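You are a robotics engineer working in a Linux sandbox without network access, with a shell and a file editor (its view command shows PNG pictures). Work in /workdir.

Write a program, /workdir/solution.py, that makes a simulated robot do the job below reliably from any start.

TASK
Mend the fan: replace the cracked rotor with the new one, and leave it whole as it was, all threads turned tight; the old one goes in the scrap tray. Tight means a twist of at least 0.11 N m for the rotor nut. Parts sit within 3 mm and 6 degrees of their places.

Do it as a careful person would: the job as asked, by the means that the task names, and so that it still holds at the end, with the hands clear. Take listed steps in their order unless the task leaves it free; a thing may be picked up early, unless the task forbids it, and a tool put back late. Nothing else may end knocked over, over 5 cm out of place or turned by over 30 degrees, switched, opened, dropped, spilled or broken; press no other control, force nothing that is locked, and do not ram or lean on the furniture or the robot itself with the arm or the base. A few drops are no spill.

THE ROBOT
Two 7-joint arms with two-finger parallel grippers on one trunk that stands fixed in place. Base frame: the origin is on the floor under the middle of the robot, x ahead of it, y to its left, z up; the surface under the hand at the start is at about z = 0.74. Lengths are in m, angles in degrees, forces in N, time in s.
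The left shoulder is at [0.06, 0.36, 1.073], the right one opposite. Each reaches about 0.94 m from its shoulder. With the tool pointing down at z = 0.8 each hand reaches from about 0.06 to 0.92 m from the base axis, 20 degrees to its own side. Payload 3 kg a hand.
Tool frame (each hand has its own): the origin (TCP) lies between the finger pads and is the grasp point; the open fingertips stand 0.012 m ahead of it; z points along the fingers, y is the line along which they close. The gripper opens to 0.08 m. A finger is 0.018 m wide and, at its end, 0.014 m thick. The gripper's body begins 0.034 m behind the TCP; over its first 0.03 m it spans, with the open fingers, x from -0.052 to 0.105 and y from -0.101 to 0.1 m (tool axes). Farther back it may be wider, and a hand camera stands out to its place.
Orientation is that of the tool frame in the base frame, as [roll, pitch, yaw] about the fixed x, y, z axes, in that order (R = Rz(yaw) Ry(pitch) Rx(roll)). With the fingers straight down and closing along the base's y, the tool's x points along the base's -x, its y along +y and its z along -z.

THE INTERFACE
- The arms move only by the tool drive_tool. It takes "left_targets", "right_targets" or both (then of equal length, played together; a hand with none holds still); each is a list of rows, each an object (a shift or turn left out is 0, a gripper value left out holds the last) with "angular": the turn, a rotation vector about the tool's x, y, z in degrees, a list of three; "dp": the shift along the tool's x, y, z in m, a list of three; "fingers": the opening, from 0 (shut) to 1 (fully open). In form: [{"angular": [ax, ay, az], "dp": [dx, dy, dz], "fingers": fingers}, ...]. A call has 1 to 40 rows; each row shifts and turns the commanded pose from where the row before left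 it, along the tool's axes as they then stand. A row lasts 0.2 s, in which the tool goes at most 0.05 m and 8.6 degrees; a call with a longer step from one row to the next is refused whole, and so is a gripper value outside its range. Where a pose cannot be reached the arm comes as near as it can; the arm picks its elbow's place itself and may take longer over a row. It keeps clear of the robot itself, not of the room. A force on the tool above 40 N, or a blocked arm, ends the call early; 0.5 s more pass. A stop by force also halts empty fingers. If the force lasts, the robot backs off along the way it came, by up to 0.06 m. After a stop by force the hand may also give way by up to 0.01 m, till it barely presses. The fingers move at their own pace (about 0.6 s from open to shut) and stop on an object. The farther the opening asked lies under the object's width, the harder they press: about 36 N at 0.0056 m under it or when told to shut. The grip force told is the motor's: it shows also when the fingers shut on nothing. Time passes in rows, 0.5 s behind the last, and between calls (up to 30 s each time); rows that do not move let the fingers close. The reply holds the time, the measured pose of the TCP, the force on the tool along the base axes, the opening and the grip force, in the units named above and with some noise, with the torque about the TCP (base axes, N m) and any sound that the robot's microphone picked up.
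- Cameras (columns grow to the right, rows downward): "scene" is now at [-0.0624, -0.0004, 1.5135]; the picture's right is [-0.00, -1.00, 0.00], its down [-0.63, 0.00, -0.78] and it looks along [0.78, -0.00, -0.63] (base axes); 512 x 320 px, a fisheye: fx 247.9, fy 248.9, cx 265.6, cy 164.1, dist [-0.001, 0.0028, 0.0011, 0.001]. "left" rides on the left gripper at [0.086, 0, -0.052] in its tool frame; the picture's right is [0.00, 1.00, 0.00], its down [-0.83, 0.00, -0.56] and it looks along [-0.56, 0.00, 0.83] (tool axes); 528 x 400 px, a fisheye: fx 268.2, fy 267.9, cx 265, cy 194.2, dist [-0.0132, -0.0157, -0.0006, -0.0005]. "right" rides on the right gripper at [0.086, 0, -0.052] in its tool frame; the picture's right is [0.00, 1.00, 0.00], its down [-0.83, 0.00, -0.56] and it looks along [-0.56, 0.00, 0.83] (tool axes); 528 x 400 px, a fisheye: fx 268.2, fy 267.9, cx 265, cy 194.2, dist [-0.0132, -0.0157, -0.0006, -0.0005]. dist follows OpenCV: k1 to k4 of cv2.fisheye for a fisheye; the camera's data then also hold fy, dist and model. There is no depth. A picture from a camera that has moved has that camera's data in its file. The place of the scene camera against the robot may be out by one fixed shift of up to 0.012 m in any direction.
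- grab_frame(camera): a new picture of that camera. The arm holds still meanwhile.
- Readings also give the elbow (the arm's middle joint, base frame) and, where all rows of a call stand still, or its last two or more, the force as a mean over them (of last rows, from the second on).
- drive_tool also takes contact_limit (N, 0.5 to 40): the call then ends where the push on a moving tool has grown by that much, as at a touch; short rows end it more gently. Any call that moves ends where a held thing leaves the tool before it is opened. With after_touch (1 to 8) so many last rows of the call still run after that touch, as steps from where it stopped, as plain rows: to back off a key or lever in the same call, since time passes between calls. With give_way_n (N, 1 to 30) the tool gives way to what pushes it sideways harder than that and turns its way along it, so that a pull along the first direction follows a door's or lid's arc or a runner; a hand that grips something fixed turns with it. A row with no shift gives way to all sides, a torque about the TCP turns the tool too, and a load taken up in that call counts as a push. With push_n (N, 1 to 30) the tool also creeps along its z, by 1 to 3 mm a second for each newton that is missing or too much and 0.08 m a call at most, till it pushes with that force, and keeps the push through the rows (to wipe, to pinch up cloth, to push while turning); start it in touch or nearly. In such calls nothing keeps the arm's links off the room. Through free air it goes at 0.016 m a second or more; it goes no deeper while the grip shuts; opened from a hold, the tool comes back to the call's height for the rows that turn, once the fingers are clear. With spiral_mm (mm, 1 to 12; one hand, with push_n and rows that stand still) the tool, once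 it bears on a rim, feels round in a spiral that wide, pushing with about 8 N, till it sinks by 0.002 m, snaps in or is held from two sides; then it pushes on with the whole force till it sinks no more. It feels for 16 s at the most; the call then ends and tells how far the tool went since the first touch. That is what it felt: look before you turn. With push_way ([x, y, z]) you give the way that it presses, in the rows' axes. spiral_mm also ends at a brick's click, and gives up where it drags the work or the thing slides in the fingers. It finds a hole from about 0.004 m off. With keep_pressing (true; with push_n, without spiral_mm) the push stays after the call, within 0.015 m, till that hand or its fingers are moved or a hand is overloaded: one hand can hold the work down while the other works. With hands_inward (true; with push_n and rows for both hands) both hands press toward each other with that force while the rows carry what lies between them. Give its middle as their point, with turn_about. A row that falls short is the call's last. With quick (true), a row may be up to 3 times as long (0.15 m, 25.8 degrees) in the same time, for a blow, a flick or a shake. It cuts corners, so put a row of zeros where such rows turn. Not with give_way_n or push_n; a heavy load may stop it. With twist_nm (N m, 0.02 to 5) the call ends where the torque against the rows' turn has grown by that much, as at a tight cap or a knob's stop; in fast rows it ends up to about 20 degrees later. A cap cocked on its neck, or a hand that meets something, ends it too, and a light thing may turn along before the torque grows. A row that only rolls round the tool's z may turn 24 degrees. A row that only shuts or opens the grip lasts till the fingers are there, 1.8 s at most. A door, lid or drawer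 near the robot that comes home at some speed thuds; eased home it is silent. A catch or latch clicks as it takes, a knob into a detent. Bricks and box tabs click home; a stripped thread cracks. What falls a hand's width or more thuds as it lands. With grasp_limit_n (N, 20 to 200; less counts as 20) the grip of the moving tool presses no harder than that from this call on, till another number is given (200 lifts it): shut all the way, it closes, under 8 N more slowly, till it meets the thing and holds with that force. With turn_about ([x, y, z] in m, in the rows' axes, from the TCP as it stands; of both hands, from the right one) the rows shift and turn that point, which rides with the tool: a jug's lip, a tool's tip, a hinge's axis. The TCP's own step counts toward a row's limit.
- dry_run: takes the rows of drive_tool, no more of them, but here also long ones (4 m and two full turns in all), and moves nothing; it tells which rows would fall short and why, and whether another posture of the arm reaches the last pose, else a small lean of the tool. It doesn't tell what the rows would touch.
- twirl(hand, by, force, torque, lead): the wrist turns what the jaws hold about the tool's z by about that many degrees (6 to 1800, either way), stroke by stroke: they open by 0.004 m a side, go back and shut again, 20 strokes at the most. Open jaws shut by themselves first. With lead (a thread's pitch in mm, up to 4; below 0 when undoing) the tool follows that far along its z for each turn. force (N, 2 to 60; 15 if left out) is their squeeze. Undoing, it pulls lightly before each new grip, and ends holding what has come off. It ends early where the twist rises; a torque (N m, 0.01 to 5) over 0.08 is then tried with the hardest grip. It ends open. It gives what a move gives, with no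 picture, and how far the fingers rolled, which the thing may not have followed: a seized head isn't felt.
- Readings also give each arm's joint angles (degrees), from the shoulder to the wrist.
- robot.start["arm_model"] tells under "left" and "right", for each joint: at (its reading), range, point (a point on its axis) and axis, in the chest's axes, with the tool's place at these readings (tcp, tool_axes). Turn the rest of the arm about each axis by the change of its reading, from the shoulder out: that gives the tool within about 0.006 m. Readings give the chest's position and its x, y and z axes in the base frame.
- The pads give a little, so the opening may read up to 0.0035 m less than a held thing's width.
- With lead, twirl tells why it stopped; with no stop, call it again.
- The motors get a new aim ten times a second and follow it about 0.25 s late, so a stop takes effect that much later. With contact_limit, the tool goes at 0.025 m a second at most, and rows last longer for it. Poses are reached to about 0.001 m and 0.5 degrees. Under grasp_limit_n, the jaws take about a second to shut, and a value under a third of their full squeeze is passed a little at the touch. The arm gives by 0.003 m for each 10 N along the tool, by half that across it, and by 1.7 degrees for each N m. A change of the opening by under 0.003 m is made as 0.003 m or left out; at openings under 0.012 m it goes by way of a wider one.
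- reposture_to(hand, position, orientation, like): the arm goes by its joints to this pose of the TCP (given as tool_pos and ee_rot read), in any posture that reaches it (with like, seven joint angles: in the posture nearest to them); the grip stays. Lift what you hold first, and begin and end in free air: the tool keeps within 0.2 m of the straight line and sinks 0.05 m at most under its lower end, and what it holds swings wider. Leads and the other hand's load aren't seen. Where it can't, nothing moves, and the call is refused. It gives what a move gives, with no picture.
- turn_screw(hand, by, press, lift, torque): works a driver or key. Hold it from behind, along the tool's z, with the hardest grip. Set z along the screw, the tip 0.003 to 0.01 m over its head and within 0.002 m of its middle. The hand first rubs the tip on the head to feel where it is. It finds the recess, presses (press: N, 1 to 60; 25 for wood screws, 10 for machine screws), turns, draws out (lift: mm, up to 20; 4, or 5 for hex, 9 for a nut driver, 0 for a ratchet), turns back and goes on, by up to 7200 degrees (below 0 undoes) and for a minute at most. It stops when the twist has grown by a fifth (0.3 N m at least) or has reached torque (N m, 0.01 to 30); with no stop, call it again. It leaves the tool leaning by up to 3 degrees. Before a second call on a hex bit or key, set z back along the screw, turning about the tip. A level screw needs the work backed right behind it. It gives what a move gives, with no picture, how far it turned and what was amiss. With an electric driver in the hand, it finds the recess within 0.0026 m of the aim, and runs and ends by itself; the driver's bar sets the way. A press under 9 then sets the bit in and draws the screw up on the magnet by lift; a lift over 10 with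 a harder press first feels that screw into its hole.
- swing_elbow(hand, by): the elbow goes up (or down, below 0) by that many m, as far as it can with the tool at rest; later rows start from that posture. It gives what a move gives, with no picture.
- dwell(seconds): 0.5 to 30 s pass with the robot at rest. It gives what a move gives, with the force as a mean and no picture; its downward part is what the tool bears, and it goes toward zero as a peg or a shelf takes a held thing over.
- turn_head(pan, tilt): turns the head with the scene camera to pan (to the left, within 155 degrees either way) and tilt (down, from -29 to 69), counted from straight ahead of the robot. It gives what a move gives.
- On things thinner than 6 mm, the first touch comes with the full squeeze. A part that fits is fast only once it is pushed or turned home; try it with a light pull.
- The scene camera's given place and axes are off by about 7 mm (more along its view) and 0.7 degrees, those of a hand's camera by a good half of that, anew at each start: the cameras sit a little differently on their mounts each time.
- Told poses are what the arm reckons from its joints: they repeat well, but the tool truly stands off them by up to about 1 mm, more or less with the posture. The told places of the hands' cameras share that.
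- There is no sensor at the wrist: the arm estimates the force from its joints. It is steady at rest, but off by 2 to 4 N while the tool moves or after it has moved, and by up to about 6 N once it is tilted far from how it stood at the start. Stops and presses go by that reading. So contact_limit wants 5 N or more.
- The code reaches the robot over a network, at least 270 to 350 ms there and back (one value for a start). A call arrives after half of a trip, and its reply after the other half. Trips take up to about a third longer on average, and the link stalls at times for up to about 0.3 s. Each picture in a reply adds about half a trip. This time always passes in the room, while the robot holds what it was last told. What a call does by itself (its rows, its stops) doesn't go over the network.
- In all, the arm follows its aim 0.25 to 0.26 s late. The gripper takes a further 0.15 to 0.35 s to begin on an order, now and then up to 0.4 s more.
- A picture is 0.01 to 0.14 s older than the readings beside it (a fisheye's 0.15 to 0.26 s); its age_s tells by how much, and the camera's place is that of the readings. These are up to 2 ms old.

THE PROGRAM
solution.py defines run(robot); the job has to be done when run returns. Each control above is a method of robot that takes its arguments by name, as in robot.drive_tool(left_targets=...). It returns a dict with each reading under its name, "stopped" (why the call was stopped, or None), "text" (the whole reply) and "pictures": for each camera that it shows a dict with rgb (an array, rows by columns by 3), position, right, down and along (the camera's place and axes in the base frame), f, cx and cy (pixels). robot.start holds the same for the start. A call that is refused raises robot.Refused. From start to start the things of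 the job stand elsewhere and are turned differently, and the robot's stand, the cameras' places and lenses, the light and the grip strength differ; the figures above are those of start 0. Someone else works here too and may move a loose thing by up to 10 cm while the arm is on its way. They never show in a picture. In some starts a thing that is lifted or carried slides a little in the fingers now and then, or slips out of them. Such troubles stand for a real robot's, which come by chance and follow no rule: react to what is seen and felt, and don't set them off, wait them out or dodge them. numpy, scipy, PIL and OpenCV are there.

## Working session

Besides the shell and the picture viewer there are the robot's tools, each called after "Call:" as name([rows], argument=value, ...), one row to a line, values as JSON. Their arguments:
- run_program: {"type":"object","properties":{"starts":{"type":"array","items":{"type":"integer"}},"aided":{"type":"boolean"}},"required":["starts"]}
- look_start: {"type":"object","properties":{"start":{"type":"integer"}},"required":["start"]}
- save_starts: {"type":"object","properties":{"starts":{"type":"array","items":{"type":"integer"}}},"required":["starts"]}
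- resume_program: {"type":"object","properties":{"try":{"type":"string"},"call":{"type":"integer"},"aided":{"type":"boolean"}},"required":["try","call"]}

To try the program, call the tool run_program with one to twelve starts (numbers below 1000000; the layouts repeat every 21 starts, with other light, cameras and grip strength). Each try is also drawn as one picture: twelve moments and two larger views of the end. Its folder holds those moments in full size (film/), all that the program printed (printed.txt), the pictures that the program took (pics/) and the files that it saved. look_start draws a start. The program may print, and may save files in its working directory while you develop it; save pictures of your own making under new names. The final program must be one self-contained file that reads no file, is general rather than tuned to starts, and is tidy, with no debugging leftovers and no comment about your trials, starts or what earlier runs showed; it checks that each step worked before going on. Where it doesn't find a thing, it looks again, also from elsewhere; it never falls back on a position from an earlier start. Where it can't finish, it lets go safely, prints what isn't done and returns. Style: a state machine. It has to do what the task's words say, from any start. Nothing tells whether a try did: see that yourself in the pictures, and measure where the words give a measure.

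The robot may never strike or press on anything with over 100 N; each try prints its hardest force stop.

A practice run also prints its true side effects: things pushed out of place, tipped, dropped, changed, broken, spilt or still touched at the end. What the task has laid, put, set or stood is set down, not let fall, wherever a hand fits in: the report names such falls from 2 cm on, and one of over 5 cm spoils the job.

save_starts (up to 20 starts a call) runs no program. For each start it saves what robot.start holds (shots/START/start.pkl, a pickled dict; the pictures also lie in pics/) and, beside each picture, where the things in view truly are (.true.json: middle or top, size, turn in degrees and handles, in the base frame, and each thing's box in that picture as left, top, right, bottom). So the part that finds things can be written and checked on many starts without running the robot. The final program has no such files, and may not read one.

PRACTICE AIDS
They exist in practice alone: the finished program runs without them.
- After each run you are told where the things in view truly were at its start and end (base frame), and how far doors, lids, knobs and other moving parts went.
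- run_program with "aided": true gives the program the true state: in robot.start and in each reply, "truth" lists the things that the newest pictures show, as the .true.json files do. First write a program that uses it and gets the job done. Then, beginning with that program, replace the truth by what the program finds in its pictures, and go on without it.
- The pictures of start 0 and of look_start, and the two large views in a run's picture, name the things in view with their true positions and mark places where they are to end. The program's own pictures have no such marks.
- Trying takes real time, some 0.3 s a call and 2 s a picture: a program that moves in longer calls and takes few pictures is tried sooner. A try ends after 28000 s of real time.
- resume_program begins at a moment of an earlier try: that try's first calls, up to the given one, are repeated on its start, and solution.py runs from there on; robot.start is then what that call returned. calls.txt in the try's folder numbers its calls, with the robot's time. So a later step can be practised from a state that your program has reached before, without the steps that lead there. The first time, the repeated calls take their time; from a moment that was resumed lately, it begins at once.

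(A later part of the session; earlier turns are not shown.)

```bash
cd /workdir && cat src/a_geometry.py src/b_shapes.py src/c_vision.py
```

```text
"""Mend the fan: take off clips, guard and nut, swap the rotor, and put it all back."""
import copy
import itertools
import math
from dataclasses import dataclass
from enum import Enum

import cv2
import numpy as np
from scipy.spatial.distance import cdist
from scipy.spatial.transform import Rotation

# ---------------------------------------------------------------- geometry

UP = np.array([0.0, 0.0, 1.0])
TABLE = 0.74


def unit(v):
    return v / np.maximum(np.linalg.norm(v, axis=-1, keepdims=True), 1e-9)


def polar(radius, degrees, z=0.0):
    return np.array([radius * math.cos(math.radians(degrees)), radius * math.sin(math.radians(degrees)), z])


def bearing(v):
    return math.degrees(math.atan2(v[1], v[0]))


def wrap(degrees, period=360.0):
    return (degrees + period / 2) % period - period / 2


def rotation(vector):
    """The matrix of a rotation vector given in degrees."""
    return cv2.Rodrigues(np.radians(np.asarray(vector, float)))[0]


def spin(degrees):
    return rotation(UP * degrees)


def apart(a, b):
    """The level distance between two points."""
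    return math.hypot(a[0] - b[0], a[1] - b[1])


class Pose:
    """A position p and a rotation matrix R."""

    def __init__(self, p=(0.0, 0.0, 0.0), R=np.eye(3)):
        self.p, self.R = np.array(p, float), R

    def __matmul__(self, other):
        return Pose(self(other.p), self.R @ other.R)

    def __call__(self, points):
        return np.asarray(points) @ self.R.T + self.p

    def __add__(self, shift):
        return Pose(self.p + shift, self.R)

    def inverse(self):
        return Pose(-self.p @ self.R, self.R.T)

    def at(self, z):
        return Pose([self.p[0], self.p[1], z], self.R)

    def nudged(self, step):
        """Shifted by step[:3] and turned about its own origin by step[3:]."""
        return Pose(self.p + step[:3], rotation(step[3:]) @ self.R)

    @property
    def yaw(self):
        return bearing([self.R[0, 0] + self.R[1, 1], self.R[1, 0] - self.R[0, 1]])

    @property
    def tilt(self):
        return math.degrees(math.acos(np.clip(self.R[2, 2], -1, 1)))


def upright(point, z, yaw=0.0):
    return Pose([point[0], point[1], z], spin(yaw))


# ---------------------------------------------------------------- the parts

def ring(radius, z, count=36):
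    return np.array([polar(radius, a, z) for a in np.linspace(0, 360, count, endpoint=False)])


def lathe(*profile, count=36):
    """Points of a round body with the given (radius, height) profile."""
    return np.vstack([ring(radius, z, count) for radius, z in profile])


def square(half, z, corner=0.0):
    """Points round a square with rounded corners."""
    side = [(half, y, z) for y in np.linspace(corner - half, half - corner, 7)]
    side.append(polar((half - corner) * 2 ** 0.5 + corner, 45, z))
    return np.vstack([np.array(side) @ spin(a).T for a in (0, 90, 180, 270)])


def threefold(points):
    return [np.asarray(points) @ spin(a).T for a in (0, 120, 240)]


@dataclass(eq=False)
class Kind:
    """What is known of a kind of thing, in a frame at the middle of its underside."""
    shape: list           # convex pieces (tint, points); a piece with no tint only hides grey ones
    marks: list           # (tint, level points, weight): where that tint is, or is not, seen from above
    bulk: list            # columns (x, y, radius, top) that a hand keeps clear of
    period: float = 0.0   # the turn after which it looks the same; 0 if round
    grip: float = 0.0     # the height of the TCP in an upright grip
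    width: float = 0.0    # the opening that holds it

    @property
    def radius(self):
        return max(math.hypot(x, y) + radius for x, y, radius, _ in self.bulk)


ROTOR_SEAT, GUARD_SEAT, NUT_SEAT, CLIP_SEAT, SHAFT_TOP, STUD_TOP = 0.112, 0.137, 0.140, 0.141, 0.151, 0.155
THREAD_PITCH_MM = 1.25
STUDS = [polar(0.0988, a) for a in (180, 60, -60)]
FINGER = [(0.0135, -0.001, 0.015), (-0.012, -0.001, 0.017), (-0.034, 0.008, 0.036)]
BLADE = np.array([(16.5, -10, 3.6), (35.4, -27.7, 2.4), (47, -33.7, 3), (59.2, -31, 4.7), (69.3, -16.1, 7.3),
                  (71.1, 0, 9.7), (69.3, 16.1, 12), (59.2, 31, 14.5), (47, 33.7, 16), (35.4, 27.7, 16.3),
                  (17.3, 10.2, 15.1)]) / 1000


def rim(low, high):
    """The grey ring, with its three lugs, where the guard meets the fan."""
    return ([('grey', lathe((0.088, low), (0.088, high), count=120))]
            + [('grey', lathe((0.0119, low + 0.0005), (0.0119, high)) + stud) for stud in STUDS])


def lug_marks(z):
    return [('grey', np.vstack([ring(0.008, z, 6) + stud for stud in STUDS]), 0.5), ('grey', ring(0.102, z, 18), -0.5)]


def lug_bulk(top):
    return [(stud[0], stud[1], 0.012, top) for stud in STUDS]


def dome(z):
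    return [('green', lathe((0.0209, z + 0.0332), (0.0209, z + 0.045), (0.019, z + 0.047))),
            (None, lathe((0.08, z + 0.006), (0.081, z + 0.024), (0.068, z + 0.032)))]


def knob_marks(z):
    return [('green', ring(0.012, z + 0.043, 8), 0.6), ('green', ring(0.04, z + 0.043, 12), -0.6)]


def rotor(tint):
    blades = np.vstack(threefold([(x, y, 0.01) for x, y in ((0.035, 0), (0.063, 0), (0.05, 0.024), (0.05, -0.024))]))
    around = np.vstack([ring(0.085, 0.01, 12), *threefold([polar(r, 60, 0.01) for r in (0.04, 0.05, 0.06, 0.07)])])
    return Kind([(tint, points) for points in [lathe((0.019, 0), (0.019, 0.028)), *threefold(BLADE)]],
                [(tint, blades, 1), (tint, around, -1)], [(0, 0, 0.072, 0.016), (0, 0, 0.019, 0.028)],
                period=120, grip=0.029, width=0.037)


OLD_ROTOR, NEW_ROTOR = rotor('ochre'), rotor('blue')
CLIP = Kind([('red', lathe((0.0079, 0), (0.0079, 0.016), (0.0063, 0.0177)))],
            [('red', ring(0.004, 0.009, 6), 1), ('red', ring(0.022, 0.009, 12), -1)],
            [(0, 0, 0.008, 0.018)], grip=0.014, width=0.015)
NUT = Kind([('cream', lathe((0.0152, 0), (0.0152, 0.0156), (0.012, 0.0192), (0.006, 0.022)))],
           [('cream', ring(0.009, 0.014, 8), 1), ('cream', ring(0.03, 0.014, 12), -1)],
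           [(0, 0, 0.015, 0.022)], grip=0.0155, width=0.029)
GUARD = Kind(rim(0, 0.004) + dome(0), knob_marks(0) + lug_marks(0.004),
             [(0, 0, 0.085, 0.034), (0, 0, 0.021, 0.047), *lug_bulk(0.004)], period=120, grip=0.0485, width=0.041)
TRAY = Kind([('grey', np.vstack([square(0.083, 0, 0.011), square(0.083, 0.025, 0.011)]))],
            [('grey', square(0.072, 0.012), 1), ('grey', square(0.1, 0.012), -1)], [(0, 0, 0.112, 0.025)], period=90)
OPEN_FAN = Kind(rim(0.131, GUARD_SEAT),
                [('grey', ring(0.085, 0.136), 0.7), ('grey', ring(0.094, 0.136), -0.5), *lug_marks(0.136)],
                [(0, 0, 0.088, GUARD_SEAT), (0, 0, 0.019, 0.162), *lug_bulk(STUD_TOP)], period=120)
SHUT_FAN = Kind(rim(0.131, CLIP_SEAT) + dome(GUARD_SEAT),
                [*knob_marks(GUARD_SEAT), *lug_marks(CLIP_SEAT), ('red', np.array(STUDS) + UP * 0.15, 0.6)],
                [(0, 0, 0.088, CLIP_SEAT), (0, 0, 0.082, 0.169), (0, 0, 0.05, 0.172), (0, 0, 0.021, 0.184),
                 *lug_bulk(0.16)], period=120)


# ---------------------------------------------------------------- vision

def ramp(value, low, high):
    return np.clip((value - low) / (high - low), 0, 1)


# How well a pixel fits a colour, from the logarithms of its red and its blue over its green.
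TINTS = {
    'red': lambda r, b: ramp(r, 0.33, 0.6),
    'green': lambda r, b: ramp(-r, 0.08, 0.25) * ramp(-b, -0.15, -0.03),
    'blue': lambda r, b: ramp(b, 0.06, 0.22),
    'ochre': lambda r, b: ramp(-b - r, 0.08, 0.24) * ramp(r, 0.0, 0.08),
    'cream': lambda r, b: ramp(-r, -0.15, -0.07) * ramp(r, -0.16, -0.08),
    'grey': lambda r, b: ramp(b - r, -0.26, -0.1) * ramp(r, -0.22, -0.12),
    'wood': lambda r, b: ramp(r, 0.06, 0.12) * ramp(-r, -0.5, -0.4) * ramp(b + r, -0.2, -0.12) * ramp(-b, 0.02, 0.08),
}
EDGE_COLOURS = np.array([[0.2, 0.35, 0.1], [1.0, -1.0, 0.0], [0.4, 0.4, -0.8]], np.float32)


def sample(image, uv):
    uv = np.asarray(uv, np.float32)
    return cv2.remap(image, uv[..., 0], uv[..., 1], cv2.INTER_LINEAR)


class View:
    """A hand camera's picture, with the place it was taken from."""

    def __init__(self, picture, tool, opening, mount):
        self.picture, self.tool = picture, tool
        axes = np.column_stack([picture[key] for key in ('right', 'down', 'along')])
        self.told = Pose(picture['position'], Rotation.from_matrix(axes).as_matrix())
        self.camera = self.told @ mount
        rgb = np.asarray(picture['rgb'], np.float32)
        height, width = rgb.shape[:2]
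        housing = rgb[-16:, np.r_[width // 5:width * 3 // 10, width * 7 // 10:width * 4 // 5]]
        white = np.median(housing.reshape(-1, 3), axis=0) + 1
        rgb = rgb * (white[1] / white)
        self.colours = rgb @ EDGE_COLOURS.T
        logs = np.log(cv2.GaussianBlur(rgb, (0, 0), 0.8) + 4)
        self.chroma = logs[..., 0] - logs[..., 1], logs[..., 2] - logs[..., 1]
        self.tints = {}
        self.clear = self.unhidden(height, width, opening)

    def unhidden(self, height, width, opening):
        """1 where neither the lens barrel nor the gripper hides the scene."""
        mask = np.zeros((height, width), np.float32)
        cv2.circle(mask, (round(self.picture['cx']), round(self.picture['cy'])), round(self.picture['f']), 1, -1)
        edge = self.project(self.tool([(0.034, y, -0.031) for y in np.linspace(-0.1, 0.1, 15)]))
        cv2.fillPoly(mask, [np.vstack([edge, [(width, height), (0, height)]]).astype(np.int32)], 0)
        for side in (-1, 1):
            for section in zip(FINGER[:-1], FINGER[1:]):
                corners = [(x, side * (opening / 2 + y), z)
                           for z, inner, outer in section for y in (inner, outer) for x in (-0.0105, 0.0105)]
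                cv2.fillConvexPoly(mask, cv2.convexHull(self.project(self.tool(corners)).astype(np.int32)), 0)
        return mask

    def in_tool_frame(self):
        view = copy.copy(self)
        view.camera = self.tool.inverse() @ self.camera
        return view

    def tint(self, name):
        if name not in self.tints:
            self.tints[name] = TINTS[name](*self.chroma).astype(np.float32)
        return self.tints[name]

    def project(self, points, camera=None):
        camera, lens = camera or self.camera, self.picture
        local = (points - camera.p) @ camera.R
        across = np.maximum(np.hypot(local[..., 0], local[..., 1]), 1e-9)
        angle = np.arctan2(across, local[..., 2])
        bent = angle * np.polyval([*lens['dist'][::-1], 1], np.minimum(angle, 1.3) ** 2)
        return local[..., :2] * (bent / across)[..., None] * [lens['f'], lens['fy']] + [lens['cx'], lens['cy']]

    def from_above(self, tint, cells, z):
        """A tint as it lies on a level grid at height z, and where that grid is seen."""
        uv = self.project(cells + UP * z)
        seen = sample(self.clear, uv)
        return sample(self.tint(tint), uv) * seen, seen

    def outline(self, shape, pose, spacing=3.0):
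        """Points along a shape's visible silhouette: in its frame, in the picture, their normals and tints."""
        loops = []
        for tint, points in shape:
            rays = unit(pose(points) - self.camera.p)
            middle = unit(rays.mean(axis=0))
            right = unit(np.cross(middle, self.camera.R[:, 1] + 1e-4))
            flat = np.column_stack([rays @ right, rays @ np.cross(middle, right)]) / (rays @ middle)[:, None]
            order = cv2.convexHull(flat.astype(np.float32), returnPoints=False)[:, 0]
            loop = points[np.append(order, order[0])]
            length = np.append(0, np.linalg.norm(np.diff(self.project(pose(loop)), axis=0), axis=1).cumsum())
            stops = np.linspace(0, length[-1], int(np.clip(length[-1] / spacing, 12, 300)), endpoint=False)
            loop = np.column_stack([np.interp(stops, length, column) for column in loop.T])
            loops.append((tint, loop, self.project(pose(loop))))
        found = []
        for tint, loop, uv in loops:
            if tint is None:
                continue
            free = self.clear.copy()
            for other, _, cover in loops:
                if cover is not uv and (other == tint or tint == 'grey'):
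                    cv2.fillPoly(free, [cover.round().astype(np.int32)], 0)
            along = unit(np.roll(uv, -1, axis=0) - np.roll(uv, 1, axis=0))
            normal = np.column_stack([along[:, 1], -along[:, 0]])
            seen = sample(free, [uv, uv + 2 * normal]).min(axis=0) > 0.99
            if seen.any():
                found.append((tint, loop[seen], uv[seen], normal[seen]))
        return found

    def edges(self, shape, pose, reach):
        """For points of the silhouette, the edge found within reach pixels and how sure it is."""
        steps = np.arange(-reach - 1.5, reach + 1.6, 0.5)
        found = [np.zeros((0, 8))]
        for tint, points, uv, normal in self.outline(shape, pose):
            line = uv[:, None] + steps[:, None] * normal[:, None]
            beside = normal[:, None, ::-1] * [1, -1]
            inside = sum(sample(self.tint(tint), line + k * beside) for k in (-1, 0, 1)) / 3
            if reach > 3:
                slope = inside[:, :-4] - inside[:, 4:]
                sure = ramp(slope.max(axis=1), 0.15, 0.45)
            else:
                colour = sum(sample(self.colours, line + k * beside) for k in (-1, 0, 1)) / 3
                contrast = colour[:, :4].mean(axis=1) - colour[:, -4:].mean(axis=1)
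                level = np.einsum('nkc,nc->nk', colour, unit(contrast))
                slope = level[:, :-4] + level[:, 1:-3] - level[:, 3:-1] - level[:, 4:]
                sure = ramp(slope.max(axis=1), 5, 20) * ramp(inside[:, :5].max(axis=1), 0.1, 0.5)
            offsets = steps[2:-2]
            peak = 1 + (slope * (1 - 0.4 * (offsets / offsets[-1]) ** 2))[:, 1:-1].argmax(axis=1)
            before, top, after = (slope[np.arange(len(uv)), peak + k] for k in (-1, 0, 1))
            shift = offsets[peak] + np.clip(0.25 * (after - before) / np.maximum(2 * top - before - after, 1e-6), -0.5, 0.5)
            found.append(np.column_stack([points, uv + shift[:, None] * normal, normal, sure]))
        return np.split(np.vstack(found), [3, 5, 7], axis=1)


# How far a fit may shift (m) and turn (degrees) a thing, or a camera on its mount.
STANDING = np.array([0.01, 0.01, 0, 0, 0, 10])
FREE = np.array([0.004, 0.004, 0.004, 4, 4, 4])
HELD = np.array([0.003, 0.0005, 0.003, 1, 4, 4])
MOUNT = np.array([0.004, 0.004, 0.004, 0.4, 0.4, 0.4])


def fit(views, shape, pose, slack, mount=None, reaches=(9, 6, 4, 2.5, 1.5, 1.5)):
    """Lay a shape's silhouette on the edges in the views, and correct the camera's mount too if one is given.

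    Gives the pose, the share of the silhouette that lies on edges, and the mount.
    """
    scale = np.concatenate([slack, MOUNT * (mount is not None)])
    loose = np.flatnonzero(scale)
    state = np.zeros(12)

    def misses(state, edges):
        step = state * scale
        moved, seat = pose.nudged(step[:6]), mount and mount.nudged(step[6:])
        return np.concatenate([((view.project(moved(points), seat and view.told @ seat) - uv) * normal).sum(axis=1)
                               for view, (points, uv, normal, _) in zip(views, edges)])

    for reach in reaches:
        edges = [view.edges(shape, pose.nudged((state * scale)[:6]), reach) for view in views]
        sure = np.concatenate([edge[3][:, 0] for edge in edges])
        if len(sure) < 12:
            return pose, 0.0, mount
        for _ in range(3):
            miss = misses(state, edges)
            slopes = np.column_stack([(misses(state + 0.01 * np.eye(12)[k], edges) - miss) / 0.01 for k in loose])
            weight = sure / (1 + (miss / (0.4 * reach)) ** 2) ** 2 / reach ** 2
            normal = slopes.T @ (slopes * weight[:, None]) + np.eye(len(loose))
            state[loose] -= np.linalg.solve(normal, slopes.T @ (miss * weight) + state[loose])
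        for view in views if mount else ():
            view.camera = view.told @ mount.nudged((state * scale)[6:])
    step = state * scale
    return pose.nudged(step[:6]), np.mean((sure > 0.3) & (np.abs(misses(state, edges)) < 0.9)), mount and mount.nudged(step[6:])


def grid(middle, radius, cell):
    steps = np.arange(-round(radius / cell), round(radius / cell) + 1) * cell
    x, y = np.meshgrid(middle[0] + steps, middle[1] + steps, indexing='ij')
    return np.stack([x, y, np.zeros_like(x)], axis=-1)


def guesses(view, kind, near, radius, z, cell=0.003):
    """The likeliest upright poses at height z within radius of a point, going by the kind's marks."""
    margin = math.ceil(0.15 / cell)
    cells = grid(near, radius + margin * cell, cell)
    inner = cells[margin:-margin, margin:-margin]
    size = len(inner)
    yaws = np.arange(0, kind.period or 1, 6)
    score = np.zeros((len(yaws), size, size), np.float32)
    for tint, points, weight in kind.marks:
        image, seen = view.from_above(tint, cells, z + points[0, 2])
        image = (image + 0.4 * (1 - seen)) * (weight / len(points))
        for layer, yaw in zip(score, yaws):
            for i, j, _ in (points @ spin(yaw).T / cell).round().astype(int) + margin:
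                layer += image[i:i + size, j:j + size]
    best = score.max(axis=0)
    for _ in range(5):
        i, j = np.unravel_index(best.argmax(), best.shape)
        if best[i, j] < 0.25:
            return
        yield upright(inner[i, j], z, yaws[score[:, i, j].argmax()])
        best[np.linalg.norm(inner - inner[i, j], axis=-1) < 0.02] = 0


def find(view, kind, near, radius, z):
    """Poses at which things of a kind stand upright at height z, within radius of a point; the nearest first."""
    found = []
    for guess in guesses(view, kind, near, radius, z):
        pose, match, _ = fit([view], kind.shape, guess, STANDING)
        around = view.project(pose(np.vstack([points for _, points, _ in kind.marks])))
        if match > 0.5 and sample(view.clear, [around]).mean() > 0.75:
            found.append((apart(pose.p, near) - 0.1 * match, pose))
    return [pose for _, pose in sorted(found, key=lambda entry: entry[0])]
```

```bash
cd /workdir && cat src/d_reach.py dev/hooks.py tools/build.sh
```

```text
# ---------------------------------------------------------------- reach and clearance

SHOULDER = {'left': np.array([0.06, 0.36, 1.073]), 'right': np.array([0.06, -0.36, 1.073])}
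SIGN = {'left': 1, 'right': -1}
FINGERS_DOWN = np.diag([-1.0, 1.0, -1.0])
REST = {side: Pose([0.5, 0.42 * sign, 1.04], FINGERS_DOWN) for side, sign in SIGN.items()}
FULL_SPAN = 0.709
CRUISE = TABLE + 0.24

# Balls (x, y, z, radius) in the tool frame that cover the gripper, its camera and the wrist; the fingers come last.
HAND = np.array([(0, y, z, 0.027) for y in np.linspace(-0.08, 0.08, 7) for z in (-0.056, -0.085)]
                + [(x, y, -0.122, 0.025) for x in (-0.015, 0.015) for y in (-0.07, 0.07)]
                + [(0.093, 0, -0.063, 0.021), (0.06, 0, -0.08, 0.015), (-0.032, 0, -0.062, 0.028)]
                + [(0, 0, z, 0.048) for z in (-0.13, -0.17, -0.21, -0.25)]
                + [(0, y, -0.025, 0.018) for y in (-0.022, 0.022)])


def attitude(yaw=0.0, lean=0.0, roll=0.0):
    """Fingers down with the camera on the robot's side, then rolled, leaned forward and turned to a bearing."""
    return spin(yaw) @ rotation([0, -lean, 0]) @ spin(roll) @ FINGERS_DOWN


def outward(side, point):
    return bearing(point - SHOULDER[side])


def tip_depth(R):
    """How far the lowest corner of the fingertips lies under the TCP."""
    return np.abs(R[..., 2, :]) @ [0.009, 0.014, 0.012]


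def dot(a, b):
    return (a * b).sum(axis=-1, keepdims=True)


class Posture:
    """How an arm stands, elbow up, for one tool pose or for arrays of them."""

    def __init__(self, side, p, R):
        self.side, self.p, self.R = side, p, R
        z = R[..., 2]
        flange = p - 0.207 * z
        self.forearm = unit(SHOULDER[side] - flange)
        for _ in range(3):
            offset = unit(self.forearm - dot(self.forearm, z) * z)
            self.wrist = flange + 0.088 * offset
            span = np.linalg.norm(SHOULDER[side] - self.wrist, axis=-1, keepdims=True)
            line = (SHOULDER[side] - self.wrist) / span
            rise = np.arccos(np.minimum(1, (span ** 2 + 0.3928 ** 2 - 0.3266 ** 2) / (2 * span * 0.3928))) + 0.211
            self.forearm = line * np.cos(rise) + unit(UP - line[..., 2:] * line) * np.sin(rise)
        self.span = span[..., 0]
        self.bend = np.degrees(np.arccos(np.clip(-dot(self.forearm, z), -1, 1)))[..., 0]
        self.hinge = unit(np.cross(self.forearm, z))
        self.twist = np.degrees(np.arccos(np.clip(dot(self.hinge, unit(np.cross(UP, self.forearm))), -1, 1)))[..., 0]
        roll = np.degrees(np.arctan2(dot(offset, R[..., 1]), dot(offset, R[..., 0])))[..., 0] * SIGN[side]
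        self.roll = wrap(roll + 45) - 45

    def reachable(self):
        return (self.span < FULL_SPAN) & (self.bend > 20) & (self.twist < 115) & (np.abs(self.roll + 45) < 158)

    def balls(self):
        """Balls that cover the forearm and the hand; the fingers come last."""
        arm = [self.wrist + self.forearm * d for d in np.arange(0, 0.3, 0.05)]
        arm += [self.wrist + self.forearm * d + self.hinge * SIGN[self.side] * 0.075 for d in np.arange(0, 0.16, 0.05)]
        centres = np.concatenate([np.stack(arm, -2), self.p[..., None, :] + HAND[:, :3] @ self.R.swapaxes(-1, -2)], -2)
        radii = np.broadcast_to(np.append([0.056] * len(arm), HAND[:, 3]), centres.shape[:-1])
        return np.concatenate([centres, radii[..., None]], -1)


def postures(side, poses):
    return Posture(side, np.array([pose.p for pose in poses]), np.array([pose.R for pose in poses]))


def gap(many, one):
    """The least room between each set of balls in `many` and the set `one`."""
    room = (cdist(many[..., :3].reshape(-1, 3), one[:, :3]) - one[:, 3]).min(axis=1)
    return (room.reshape(many.shape[:-1]) - many[..., 3]).min(axis=-1)


def clearance(balls, columns):
    """The least room between each set of balls and the table with columns (x, y, radius, top) on it."""
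    x, y, z, radius = np.moveaxis(balls, -1, 0)
    room = [np.hypot(np.maximum(np.hypot(x - cx, y - cy) - r, 0), np.maximum(z - top, 0)) for cx, cy, r, top in columns]
    return (np.min([z - TABLE, *room], axis=0) - radius).min(axis=-1)


def route(side, start, targets, step=0.04, swing=8.0, roll=None):
    """Tool poses, a row apart, through the targets; the wrist goes the way round that its range allows."""
    poses = []
    roll = Posture(side, start.p, start.R).roll if roll is None else roll
    for target in targets:
        axis = np.cross(start.R[:, 2], target.R[:, 2])
        tilt = unit(axis) * math.degrees(math.atan2(np.linalg.norm(axis), start.R[:, 2] @ target.R[:, 2]))
        twist = bearing(((rotation(tilt) @ start.R).T @ target.R)[:, 0])
        end_roll = Posture(side, target.p, target.R).roll
        if -205 < end_roll < 115:
            wanted = (roll - end_roll) * SIGN[side]
            twist = wanted + wrap(twist - wanted)
        shift = target.p - start.p
        count = max(1, math.ceil(max(np.linalg.norm(shift) / step, math.hypot(*tilt, twist) / swing) - 0.01))
        poses += [Pose(start.p + shift * t, rotation(tilt * t) @ start.R @ spin(twist * t))
                  for t in np.arange(1, count + 1) / count]
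        start, roll = target, end_roll
    return poses


def steadying_holds(centre, columns):
    """Ways for the shut right hand to bear down on the guard: the spots, from its centre, and the postures."""
    spots = np.vstack([UP * 0.184, ring(0.042, 0.171, 18), ring(0.065, 0.169, 18)])
    turns = np.array([attitude(outward('right', centre) + yaw, lean, roll) for yaw in range(-60, 61, 12)
                      for lean in (30, 40, 50, 60, 70, 78) for roll in range(-180, 180, 20)])
    spots, turns = np.repeat(spots, len(turns), axis=0), np.tile(turns, (len(spots), 1, 1))
    tips = centre + spots + UP * (tip_depth(turns) + 0.012 * turns[:, 2, 2])[:, None]
    hold = Posture('right', tips - 0.012 * turns[..., 2], turns)
    balls = hold.balls()
    good = (hold.reachable() & (hold.bend > 30) & (np.abs(hold.roll + 45) < 140)
            & (clearance(balls[:, :-2], columns) > 0.008) & (clearance(balls, columns) > -0.003))
    return spots[good], Posture('right', hold.p[good], turns[good])


def plan_pull(centre, clip, columns):
    """The left hand's grip on a clip and the right hand's hold that lets it pull hardest without tipping the fan."""
    spots, holds = steadying_holds(centre, columns)
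    balls = holds.balls()
    press, weight, footing = 30, 14, 0.134
    pulls = np.arange(0, 40, 0.25)
    moments = np.linalg.norm(press * spots[:, None, :2] - pulls[:, None] * (clip - centre)[:2], axis=2)
    strongest = np.minimum(0.25 * (moments < footing * (weight + press - pulls)).sum(axis=1), 29)
    plans = []
    for skew, flip, lean in itertools.product((0, -16, 16), (0, 180), (0, -6, 6, -12, 12, -18, 18)):
        R = attitude(bearing(clip - centre) + skew + flip, lean)
        grip = Posture('left', clip + UP * (CLIP.grip - 0.012 + tip_depth(R)), R)
        if grip.reachable() and len(spots) and clearance(grip.balls()[:-2], columns) > 0.004:
            room = gap(balls, grip.balls())
            merit = strongest * (room > 0.015) + 120 * np.minimum(room, 0.03) - 0.04 * abs(lean) - 0.04 * abs(skew)
            best = merit.argmax()
            if room[best] > 0.015:
                plans.append((merit[best], Pose(grip.p, R), Pose(holds.p[best], holds.R[best])))
    if not plans:
        raise Setback('the two hands do not both reach the fan')
    return max(plans, key=lambda plan: plan[0])[1:]


def plan_approach(grip, hover, columns):
    """Stations by which the right hand gets from its rest to a pose beside the left hand with the most room."""
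    left = Posture('left', grip.p, grip.R).balls()

    def room(stations, start=REST['right']):
        way = postures('right', route('right', start, stations, step=0.015))
        balls = way.balls()
        free = np.minimum(gap(balls, left), 0.01 + clearance(balls[:, :-2], columns))
        tips = clearance(np.column_stack([way.p, np.full(len(way.p), 0.016)])[:, None], columns)
        return -np.sum(np.exp(-np.minimum(free, 0.015 + tips) / 0.008)) - 0.1 * np.sum(~way.reachable())

    direct = route('right', REST['right'], [hover])
    turns = [direct[round((len(direct) - 1) * share)].R for share in (0.6, 0.8, 1)]
    nears = [hover + polar(0.05, a, z) for a in range(-220, 0, 20) for z in (0.0, 0.015, 0.035)]
    ways = [[Pose(near.p + polar(r, a, 0.02), R), near, hover]
            for near in sorted(nears, key=lambda near: room([hover], near))[-4:]
            for r in (0.08, 0.15) for a in (-180, -155, -130, -100, -70) for R in turns]
    return max(ways, key=room)




# ======== dev hooks
import pickle, base64, traceback, zlib
np.set_printoptions(suppress=True, precision=4, linewidth=250)
LOG = []
CALLS = [0]
def log(*a): LOG.append(' '.join(str(x) for x in a))
class Spy:
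    def __init__(s, r): s.r = r; s.start = r.start; s.Refused = r.Refused; s.clock = 0
    def __getattr__(s, n):
        def f(**kw):
            rep = getattr(s.r, n)(**kw); CALLS[0] += 1
            side = kw.get('hand') or kw.get('camera') or ('left' if 'left_targets' in kw else 'right')
            if side == 'scene': side = 'left'
            st = [fr.name for fr in traceback.extract_stack()[:-1] if fr.name not in ('play', 'run', 'w', '<listcomp>', '<module>')][-3:]
            extra = [l for l in rep['text'].split('\n') if l and not l.startswith(('left_', 'right_', 'chest', 'head', 'clock', 'left joints', 'right joints', 'stops so far'))]
            if side + '_tool_pos' not in rep: log(CALLS[0], n, side, '' if n == 'grab_frame' else rep['text'][:300])
            else: log(CALLS[0], rep['clock'], side[0].upper(), '.'.join(st), *[str(rep[side + k]).replace(' ', '') for k in ('_tool_pos', '_ee_rot', '_force')], 'Mz', rep[side + '_moment'][2], 'o', rep[side + '_opening'], 'g', rep[side + '_grasp_force'],
                ' | '.join('TOUCH' if 'as much as was asked' in e else e[:200] for e in extra if n != 'grab_frame' or 'heard' in e))
            if n == 'grab_frame' and rep.get('truth'):
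                log('      T', '; '.join('%s %s %s %s' % (t['name'][-9:], str(t['centre']).replace(' ', ''), t['yaw'], t['tilt']) for t in rep['truth'] if 'centre' in t and 'leaf' not in t['name']))
            return rep
        return f
def sh(p): return '%s yaw %.1f tilt %.1f' % (p.p, p.yaw, p.tilt)
def hook(cls, name, after=None, before=None):
    g = getattr(cls, name)
    def w(s, *a, **k):
        b = before(s, *a, **k) if before else None
        r = g(s, *a, **k)
        if after: after(s, r, b, *a, **k)
        return r
    setattr(cls, name, w)
_fit = fit
LAST = [0]
def fit(*a, **k):
    r = _fit(*a, **k); LAST[0] = max(LAST[0], r[1]); return r
def q():
    v = LAST[0]; LAST[0] = 0; return 'q %.2f' % v
hook(Bench, 'spot', lambda s, r, b, v, t, *a, **k: log('      spot', t.name, r, sh(t.pose) if t.pose else '', q()))
hook(Bench, 'follow_fan', lambda s, r, b, *a, **k: log('      fan', r, sh(s.fan.pose), q()))
hook(Bench, 'check_hold', lambda s, r, b, arm, *a: log('      hold', arm.load.name, (arm.hold.p * 1000).round(1), 'd', ((arm.hold.p - b.p) * 1000).round(1), Rotation.from_matrix(arm.hold.R @ b.R.T).as_rotvec(degrees=True).round(1), sh(arm.load.pose), q()), lambda s, arm, *a: arm.hold)
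hook(Arm, 'calibrate', lambda s, r, b, t, z: log('      mount', s.side, (s.mount.p * 1000).round(2).tolist(), Rotation.from_matrix(s.mount.R).as_rotvec(degrees=True).round(2).tolist(), sh(t.pose), q()))
hook(Job, 'centre_on_nut', lambda s, r, b, *a, **k: log('      nut', r, sh(s.nut.pose), q()))
KINDS = {k: v for k, v in globals().items() if isinstance(v, Kind)}
def enc(o, s):
    if isinstance(o, Pose): return ('P', o.p, o.R, [k for k in REST if REST[k] is o])
    if isinstance(o, Kind): return ('K', [k for k in KINDS if KINDS[k] is o][0])
    if isinstance(o, Thing): return ('T', s.things.index(o))
    return ('V', o)
def dec(e, s):
    return (REST[e[3][0]] if e[3] else Pose(e[1], e[2])) if e[0] == 'P' else KINDS[e[1]] if e[0] == 'K' else s.things[e[1]] if e[0] == 'T' else e[1]
def snap(s, name):
    d = [{k: enc(v, s) for k, v in vars(o).items() if k not in ('robot', 'text', 'seat') or (k == 'seat' and o is s.new)} for o in s.things + [s.left, s.right]]
    open('snap_%03d_%s.txt' % (CALLS[0], name), 'w').write(base64.b64encode(zlib.compress(pickle.dumps((CALLS[0], name, d, s.bare)))).decode())
    log('==== STATE', name); open('log.txt', 'w').write('\n'.join(LOG) + '\n')
    if name == STOP: raise KeyboardInterrupt
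for st in list(State)[:-1]:
    hook(Job, st.name.lower(), before=lambda s, n=st.name: snap(s, n))
_print = print
def print(*a): _print('[%d]' % CALLS[0], *a); log('>>>>', *a)
def run(robot):
    spy = Spy(robot)
    try:
        job = Job(spy); state = State.SURVEY
        if SNAP:
            CALLS[0], name, d, job.bare = pickle.loads(zlib.decompress(base64.b64decode(SNAP))); state = State[name]
            for o, e in zip(job.things + [job.left, job.right], d):
                for k, v in e.items(): setattr(o, k, dec(v, job))
        job.run(state)
    except KeyboardInterrupt: pass
    except Exception: print(traceback.format_exc()[-900:])
    open('log.txt', 'w').write('\n'.join(LOG) + '\n')
#!/bin/bash
# build.sh [dev [STOP [snapfile]]]
cd /workdir; cat src/[a-f]_*.py > solution.py
if [ "$1" = dev ]; then
  echo "STOP = '$2'" >> solution.py; echo "SNAP = '$( [ -n "$3" ] && cat $3 )'" >> solution.py; cat dev/hooks.py >> solution.py
  [ -n "$EXTRA" ] && cat $EXTRA >> solution.py
fi
python3 -c "import solution" && wc -l solution.py
```

```bash
cd /workdir && ls runs/015_start0 | head -30; grep -n -i 'heard' runs/015_start0/log.txt | cut -c1-260
```

```text
calls.txt
film
film.png
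log.txt
pics
printed.txt
snap_000_SURVEY.txt
snap_013_UNCLIP.txt
snap_089_OPEN.txt
snap_106_UNSCREW.txt
snap_131_FETCH.txt
snap_136_FETCH.txt
snap_152_REMOVE.txt
snap_168_MOUNT.txt
snap_192_SCREW.txt
snap_232_CLOSE.txt
snap_252_CLIP.txt
snap_402_SCRAP.txt
solution.py
44:28 64.7 L unclip.pull_off.move [0.6094,0.1501,0.9092] [179.9,12.0,163.9] [-0.2,-0.2,-0.7] Mz -0.1 o 0.0148 g 35.9 heard: pop
72:52 124.1 L unclip.pull_off.move [0.7586,0.2366,0.9103] [179.8,18.2,59.6] [-0.4,0.0,-1.2] Mz -0.04 o 0.0151 g 36.0 heard: pop
103:79 189.5 L unclip.pull_off.move [0.757,0.0652,0.9118] [179.8,0.0,120.2] [0.6,-0.3,-0.4] Mz -0.06 o 0.0151 g 35.5 heard: pop
423:298 933.0 L clip.press_home.move [0.6123,0.1515,0.8948] [179.3,-0.6,167.6] [-5.7,1.8,14.1] Mz 0.01 o 0.0151 g 36.0 heard: snap
428:303 940.1 L clip.press_home.move [0.6129,0.1516,0.8932] [179.4,-0.9,167.7] [0.1,-1.0,-0.3] Mz -0.05 o 0.0151 g 35.8 heard: pop
429:304 941.6 L press_home.release.jaws [0.6129,0.1516,0.8931] [179.2,-1.2,167.7] [-0.5,-1.8,-0.8] Mz -0.04 o 0.0259 g 0.0 heard: snap
482:344 1008.4 L clip.press_home.move [0.7617,0.2366,0.8944] [-180.0,-0.1,59.7] [-5.3,1.3,13.7] Mz 0.07 o 0.0151 g 35.7 heard: snap
545:394 1091.4 L clip.press_home.move [0.7558,0.064,0.8943] [-180.0,0.0,129.3] [-4.0,-0.1,18.9] Mz -0.05 o 0.0151 g 35.6 heard: snap
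```

```bash
cd /workdir && grep -v '^      T' runs/015_start0/log.txt | awk '{print}' | sed -n '95,215p' | cut -c1-210
```

```text
83 203.3 R unclip.pull_off.move [0.499,-0.4201,1.038] [179.7,0.2,-179.9] [0.4,0.2,0.0] Mz -0.01 o 0.0 g 25.7 
84 208.5 L park.travel.move [0.7331,0.5103,0.7837] [179.7,0.1,-165.7] [-0.1,0.2,-1.1] Mz -0.03 o 0.0151 g 36.0 
85 grab_frame left 
      hold clip [-0.1  0.2 14.3] d [-0.1  0.2  0.2] [ 0.1  0.3 -0. ] [0.7332 0.5106 0.7694] yaw 74.4 tilt 0.2 q 0.76
86 210.6 L park.set_down.move [0.7329,0.5103,0.7619] [179.8,0.6,-166.2] [0.0,-0.9,-1.7] Mz 0.07 o 0.0151 g 36.0 
87 213.0 L set_down.sink.feel [0.733,0.5103,0.755] [179.8,0.5,-166.2] [-1.8,-0.6,1.2] Mz 0.13 o 0.0151 g 36.2 TOUCH
88 214.4 L set_down.release.jaws [0.733,0.5103,0.755] [179.8,0.6,-166.2] [-1.8,-0.6,1.1] Mz 0.12 o 0.027 g 0.1 
89 215.7 L set_down.release.move [0.733,0.5102,0.7842] [179.8,0.5,-166.2] [0.6,-1.1,-1.5] Mz -0.1 o 0.027 g 0.1 
==== STATE OPEN
90 220.0 L look_at.travel.move [0.686,0.1594,0.9997] [179.8,0.1,161.8] [-0.3,0.4,-2.9] Mz -0.13 o 0.0799 g 0.1 
91 grab_frame left 
      spot guard True [0.7093 0.1511 0.877 ] yaw 0.4 tilt 0.0 q 0.93
92 223.6 L pick.travel.move [0.7102,0.1516,0.9654] [179.9,-0.2,119.9] [0.5,-0.3,-1.4] Mz -0.07 o 0.0626 g 0.0 
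93 grab_frame left 
      spot guard True [0.7095 0.151  0.877 ] yaw 0.6 tilt 0.0 q 0.91
94 225.6 L open.pick.move [0.7093,0.1504,0.9457] [-179.9,0.3,120.5] [0.5,-0.1,1.1] Mz -0.23 o 0.0626 g 0.0 
95 227.5 L pick.sink.feel [0.709,0.1507,0.9256] [-179.9,0.2,120.4] [-0.9,0.0,-0.8] Mz 0.07 o 0.0626 g 0.0 
96 228.8 L pick.settle.move [0.709,0.1507,0.9256] [-179.9,0.2,120.4] [-0.8,-0.1,-1.0] Mz 0.08 o 0.0626 g 0.0 
97 230.2 L pick.settle.move [0.7103,0.1511,0.9258] [-179.9,0.3,120.4] [0.5,-0.5,-1.8] Mz 0.07 o 0.0626 g 0.1 
98 231.6 L pick.settle.move [0.709,0.1508,0.9257] [179.9,-0.2,120.4] [-0.3,-0.9,-0.9] Mz 0.1 o 0.0626 g 0.0 
99 233.5 L pick.grasp.jaws [0.7094,0.1513,0.9259] [179.8,-0.1,120.4] [1.8,-0.1,1.1] Mz 0.04 o 0.0407 g 35.7 
100 236.2 L open.pick.move [0.7091,0.1503,0.9698] [179.8,-0.2,120.4] [-0.4,0.2,-1.0] Mz -0.1 o 0.0407 g 36.0 
101 241.3 L park.travel.move [0.6491,0.6299,0.8194] [179.6,-0.2,-165.3] [-0.1,-0.9,-1.6] Mz 0.06 o 0.0407 g 36.1 
102 grab_frame left 
      hold guard [-0.4  0.9 48.4] d [-0.   0.9 -0.5] [-0.2 -0.3  0.2] [0.649  0.6312 0.771 ] yaw 74.7 tilt 0.4 q 0.82
103 243.3 L park.set_down.move [0.6488,0.6289,0.797] [179.6,-0.2,-165.3] [-1.5,-0.4,-1.8] Mz -0.02 o 0.0407 g 36.3 
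104 246.2 L set_down.sink.feel [0.65,0.6291,0.788] [179.9,-0.1,-165.3] [0.0,-0.8,-2.4] Mz -0.06 o 0.0407 g 35.4 TOUCH
105 247.7 L set_down.release.jaws [0.6489,0.6293,0.7883] [179.9,-0.1,-165.3] [-0.3,0.0,-1.3] Mz -0.13 o 0.0526 g 0.0 
106 249.2 L set_down.release.move [0.6489,0.629,0.818] [179.9,-0.1,-165.3] [-2.1,0.3,0.2] Mz -0.14 o 0.0526 g 0.1 
==== STATE UNSCREW
107 254.1 L look_at.travel.move [0.6836,0.1575,0.9998] [-179.9,-0.1,162.4] [-0.5,-2.0,-1.0] Mz 0.06 o 0.0796 g 0.0 
108 grab_frame left 
      spot fan True [0.7104 0.1513 0.74  ] yaw 0.6 tilt 0.0 q 0.80
109 256.8 L centre_on_nut.travel.move [0.7101,0.1513,0.9293] [-179.9,-0.1,162.4] [-1.3,1.9,-1.0] Mz -0.03 o 0.0457 g 0.0 
110 grab_frame left 
      fan True [0.7106 0.1516 0.74  ] yaw 0.3 tilt 0.0 q 0.87
111 259.5 L centre_on_nut.settle.move [0.71,0.1515,0.8951] [-179.9,-0.1,162.4] [-1.2,0.1,0.1] Mz 0.01 o 0.0457 g 0.1 
112 260.8 L centre_on_nut.settle.move [0.71,0.1515,0.8953] [-179.9,-0.1,162.4] [-1.2,0.1,0.0] Mz 0.01 o 0.0457 g 0.0 
113 262.1 L centre_on_nut.settle.move [0.7113,0.1517,0.8962] [179.7,0.1,162.4] [-1.5,-1.0,-2.3] Mz -0.02 o 0.0457 g 0.1 
      nut 7.517394464262583e-05 [0.7106 0.1516 0.8801] yaw 0.3 tilt 0.0 q 0.86
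114 275.4 L _run_code.unscrew.twirl [0.7112,0.1509,0.8961] [179.7,0.2,-178.3] [-1.3,0.0,-1.0] Mz -0.13 o 0.0446 g 0.1 fingers rolled: -20.0 | strokes: 2
115 grab_frame left 
      fan True [0.7107 0.1516 0.74  ] yaw 0.0 tilt 0.0 q 0.85
116 277.4 L centre_on_nut.settle.move [0.7109,0.1521,0.8956] [-179.8,0.2,-178.3] [0.7,0.0,-1.1] Mz -0.11 o 0.0446 g 0.1 
117 278.6 L centre_on_nut.settle.move [0.7106,0.1514,0.8955] [179.9,-0.1,-178.3] [-1.5,-0.6,-1.4] Mz 0.05 o 0.0446 g 0.0 
      nut 0.00015715726512488537 [0.7107 0.1516 0.8802] yaw 0.0 tilt 0.0 q 0.70
118 342.3 L _run_code.unscrew.twirl [0.7112,0.1507,0.9001] [-179.9,0.0,-77.8] [-0.7,-1.1,0.5] Mz -0.13 o 0.0446 g 0.0 fingers rolled: -820.0 | strokes: 6
119 grab_frame left 
      fan True [0.7102 0.1516 0.74  ] yaw 0.3 tilt 0.0 q 0.84
120 344.3 L centre_on_nut.settle.move [0.7104,0.1517,0.8987] [-179.9,-0.1,-77.8] [-0.5,-0.8,-0.6] Mz -0.06 o 0.0446 g 0.1 
      nut 0.0029672177139762335 [0.7102 0.1516 0.883 ] yaw 0.3 tilt 0.0 q 0.78
121 420.1 L _run_code.unscrew.twirl [0.7109,0.1511,0.903] [-179.8,0.4,-77.2] [-0.1,-1.9,-1.5] Mz -0.15 o 0.0446 g 0.0 fingers rolled: -900.0 | strokes: 6
122 grab_frame left 
      fan True [0.7102 0.1515 0.74  ] yaw 0.1 tilt 0.0 q 0.84
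123 422.1 L centre_on_nut.settle.move [0.7103,0.1512,0.9016] [-179.9,-0.1,-77.2] [0.0,-1.2,-0.1] Mz -0.11 o 0.0446 g 0.0 
      nut 0.006027721597834601 [0.7102 0.1515 0.886 ] yaw 0.1 tilt 0.0 q 0.74
124 469.2 L _run_code.unscrew.twirl [0.711,0.1513,0.9092] [-180.0,-0.3,-77.0] [-0.2,0.4,-1.5] Mz -0.03 o 0.0288 g 21.0 fingers rolled: -540.0 | strokes: 4 | stopped: it has come off its thread and is still held
125 471.1 L _run_code.unscrew.move [0.7111,0.1514,0.9294] [-180.0,-0.3,-77.0] [0.4,-1.6,-3.0] Mz 0.02 o 0.0284 g 35.0 
126 476.2 L park.travel.move [0.809,0.4308,0.786] [-179.9,-0.4,-166.5] [-0.9,-0.4,-1.0] Mz -0.07 o 0.0284 g 34.8 
127 grab_frame left 
      hold nut [ 1.2  0.3 15.3] d [ 1.2  0.3 -0.2] [ 0.2 -1.3  0. ] [0.8077 0.4308 0.7707] yaw -89.5 tilt 1.2 q 0.67
128 478.1 L park.set_down.move [0.8112,0.4307,0.7642] [179.8,-1.3,-166.5] [0.6,0.0,-0.6] Mz -0.04 o 0.0284 g 34.8 
129 480.6 L set_down.sink.feel [0.8117,0.4304,0.7568] [179.8,-1.3,-166.5] [-1.1,-1.7,-1.8] Mz 0.0 o 0.0284 g 35.1 TOUCH
130 481.9 L set_down.release.jaws [0.8107,0.4305,0.7567] [179.8,-1.3,-166.5] [-0.5,-2.2,-1.6] Mz -0.06 o 0.0403 g 0.1 
131 483.1 L set_down.release.move [0.8106,0.4305,0.7868] [179.8,-1.3,-166.5] [-0.2,-0.5,-2.4] Mz -0.08 o 0.0403 g 0.0 
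==== STATE FETCH
132 486.9 L use.travel.move [0.4989,0.4191,1.0397] [179.8,0.1,-179.7] [-0.2,-0.2,-1.5] Mz 0.01 o 0.0403 g 0.1 
133 491.0 R look_at.travel.move [0.7255,-0.0468,1.0009] [179.9,0.1,-154.7] [-0.9,-2.3,-1.8] Mz 0.17 o 0.0799 g 0.0 
134 grab_frame right 
      spot new rotor True [ 0.7507 -0.0369  0.74  ] yaw 89.1 tilt 0.0 q 0.99
135 495.2 R pick.travel.move [0.7484,-0.0354,0.8101] [-179.8,0.2,-120.7] [-0.7,-0.1,-0.9] Mz 0.04 o 0.059 g 0.1 
136 grab_frame right 
      spot new rotor False [ 0.7507 -0.0369  0.74  ] yaw 89.1 tilt 0.0 q 0.02
>>>> While trying to bring the new rotor within reach: the new rotor is no longer where it was.
==== STATE FETCH
137 499.3 R look_at.travel.move [0.7256,-0.0467,1.0008] [179.8,0.2,-154.6] [-0.9,-1.4,-1.7] Mz -0.01 o 0.0799 g 0.0 
138 grab_frame right 
      spot new rotor False [ 0.7507 -0.0369  0.74  ] yaw 89.1 tilt 0.0 q 0.15
      spot new rotor True [ 0.6814 -0.0653  0.74  ] yaw 89.7 tilt 0.0 q 1.00
139 503.1 R pick.travel.move [0.6801,-0.064,0.8094] [179.9,0.4,-164.9] [1.0,-0.5,-1.8] Mz 0.14 o 0.059 g 0.0 
140 grab_frame right 
      spot new rotor True [ 0.6818 -0.0654  0.74  ] yaw 89.6 tilt 0.0 q 0.91
141 505.2 R ferry.pick.move [0.6817,-0.0651,0.7891] [179.7,-0.1,-165.5] [0.1,-1.3,-1.3] Mz 0.17 o 0.059 g 0.0 
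142 507.2 R pick.sink.feel [0.6816,-0.065,0.769] [179.8,-0.1,-165.4] [0.7,-1.5,-0.8] Mz 0.28 o 0.059 g 0.0 
143 508.5 R pick.settle.move [0.6815,-0.0651,0.769] [179.7,-0.1,-165.4] [0.5,-1.5,-1.0] Mz 0.26 o 0.059 g 0.2 
144 509.9 R pick.settle.move [0.6816,-0.0655,0.769] [-179.8,-0.2,-165.4] [1.0,-0.6,-0.8] Mz 0.17 o 0.059 g 0.1 
145 512.2 R pick.grasp.jaws [0.6816,-0.0654,0.7689] [-179.8,-0.2,-165.4] [1.1,-0.9,-0.6] Mz 0.17 o 0.036 g 35.6 
146 513.9 R ferry.pick.move [0.6818,-0.0655,0.7886] [-179.8,-0.2,-165.5] [-0.3,-0.5,-2.3] Mz -0.13 o 0.036 g 36.4 
147 517.8 R park.travel.move [0.5891,-0.0901,0.799] [-179.5,-0.3,-165.0] [-0.9,-0.6,-2.0] Mz 0.13 o 0.036 g 35.8 
148 grab_frame right 
      hold new rotor [-0.   1.2 28.4] d [ 0.3  1.2 -0.5] [-0.   0.1 -0.1] [ 0.5888 -0.0892  0.7706] yaw 90.1 tilt 0.3 q 0.87
149 519.9 R park.set_down.move [0.5894,-0.0915,0.7764] [-179.5,-0.3,-165.0] [-2.3,0.1,-1.4] Mz 0.19 o 0.036 g 36.8 
150 522.6 R set_down.sink.feel [0.5906,-0.0908,0.769] [-179.7,-0.2,-164.9] [-1.6,-0.4,-1.7] Mz 0.12 o 0.036 g 36.0 TOUCH
151 524.0 R set_down.release.jaws [0.5906,-0.0908,0.769] [-179.7,-0.2,-164.9] [-1.7,-0.8,-2.0] Mz 0.12 o 0.0482 g 0.1 
152 525.3 R set_down.release.move [0.5892,-0.091,0.7988] [-179.7,-0.2,-164.9] [-0.6,-1.8,-2.7] Mz -0.09 o 0.0482 g 0.1 
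==== STATE REMOVE
153 529.3 R use.travel.move [0.4988,-0.4191,1.0408] [-179.6,0.2,179.8] [-0.4,-0.3,-1.8] Mz 0.05 o 0.0482 g 0.0 
154 532.8 L look_at.travel.move [0.6858,0.1588,0.9985] [179.9,0.1,162.6] [-1.7,1.6,-1.3] Mz -0.15 o 0.0799 g 0.2 
155 grab_frame left 
      spot cracked rotor True [0.7097 0.152  0.852 ] yaw 30.9 tilt 0.0 q 0.96
156 535.6 L pick.travel.move [0.7104,0.1527,0.9199] [179.9,0.1,166.3] [1.3,-0.5,-1.6] Mz -0.03 o 0.059 g 0.0 
157 grab_frame left 
      spot cracked rotor True [0.7099 0.1522 0.852 ] yaw 30.8 tilt 0.0 q 0.90
158 537.6 L remove.pick.move [0.7098,0.1525,0.9011] [179.9,0.1,165.8] [-1.0,0.2,-1.5] Mz 0.05 o 0.059 g 0.1 
159 539.5 L pick.sink.feel [0.7097,0.1522,0.8812] [179.9,0.1,165.8] [0.2,-0.1,-1.2] Mz 0.03 o 0.059 g 0.0 
160 540.9 L pick.settle.move [0.7097,0.1522,0.8814] [179.9,0.1,165.8] [0.1,-0.2,-1.1] Mz 0.03 o 0.059 g 0.1 
161 542.9 L pick.grasp.jaws [0.7096,0.1519,0.8813] [-180.0,0.1,165.7] [0.4,-4.2,-0.7] Mz -0.05 o 0.036 g 35.6 
162 545.6 L remove.pick.move [0.7093,0.1531,0.9266] [179.9,0.1,165.8] [-1.2,-0.2,-2.2] Mz -0.15 o 0.036 g 35.4 
163 550.2 L park.travel.move [0.5893,0.3504,0.8001] [-179.9,0.1,179.9] [-0.1,1.0,-0.4] Mz -0.19 o 0.036 g 35.8 
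164 grab_frame left 
      hold cracked rotor [-0.8  0.7 29.5] d [-0.7  0.7  0.2] [0.3 0.1 1. ] [0.5901 0.351  0.7706] yaw 44.0 tilt 0.4 q 0.84
165 552.2 L park.set_down.move [0.5892,0.3497,0.7782] [179.6,0.2,179.9] [-1.6,0.1,-1.5] Mz -0.07 o 0.036 g 36.3 
166 554.9 L set_down.sink.feel [0.589,0.3497,0.7691] [179.6,0.2,179.9] [-0.9,0.5,-0.9] Mz -0.16 o 0.036 g 35.8 TOUCH
167 556.4 L set_down.release.jaws [0.589,0.3498,0.7691] [179.6,0.2,179.9] [-1.0,0.5,-1.0] Mz -0.15 o 0.0482 g 0.2 
168 557.7 L set_down.release.move [0.5884,0.3498,0.7994] [179.6,0.2,179.9] [-0.1,-1.0,-0.6] Mz -0.07 o 0.0482 g 0.0 
==== STATE MOUNT
169 561.5 L look_at.travel.move [0.6856,0.1593,0.9996] [179.9,-0.1,162.0] [-0.3,-1.0,0.4] Mz -0.08 o 0.0799 g 0.1 
170 grab_frame left 
      spot fan True [0.7104 0.1514 0.74  ] yaw 0.6 tilt 0.0 q 0.83
171 565.3 L look_at.travel.move [0.5704,-0.0728,0.9996] [179.9,-0.1,139.7] [0.1,-0.6,-1.3] Mz 0.02 o 0.0799 g 0.2 
172 grab_frame left 
```

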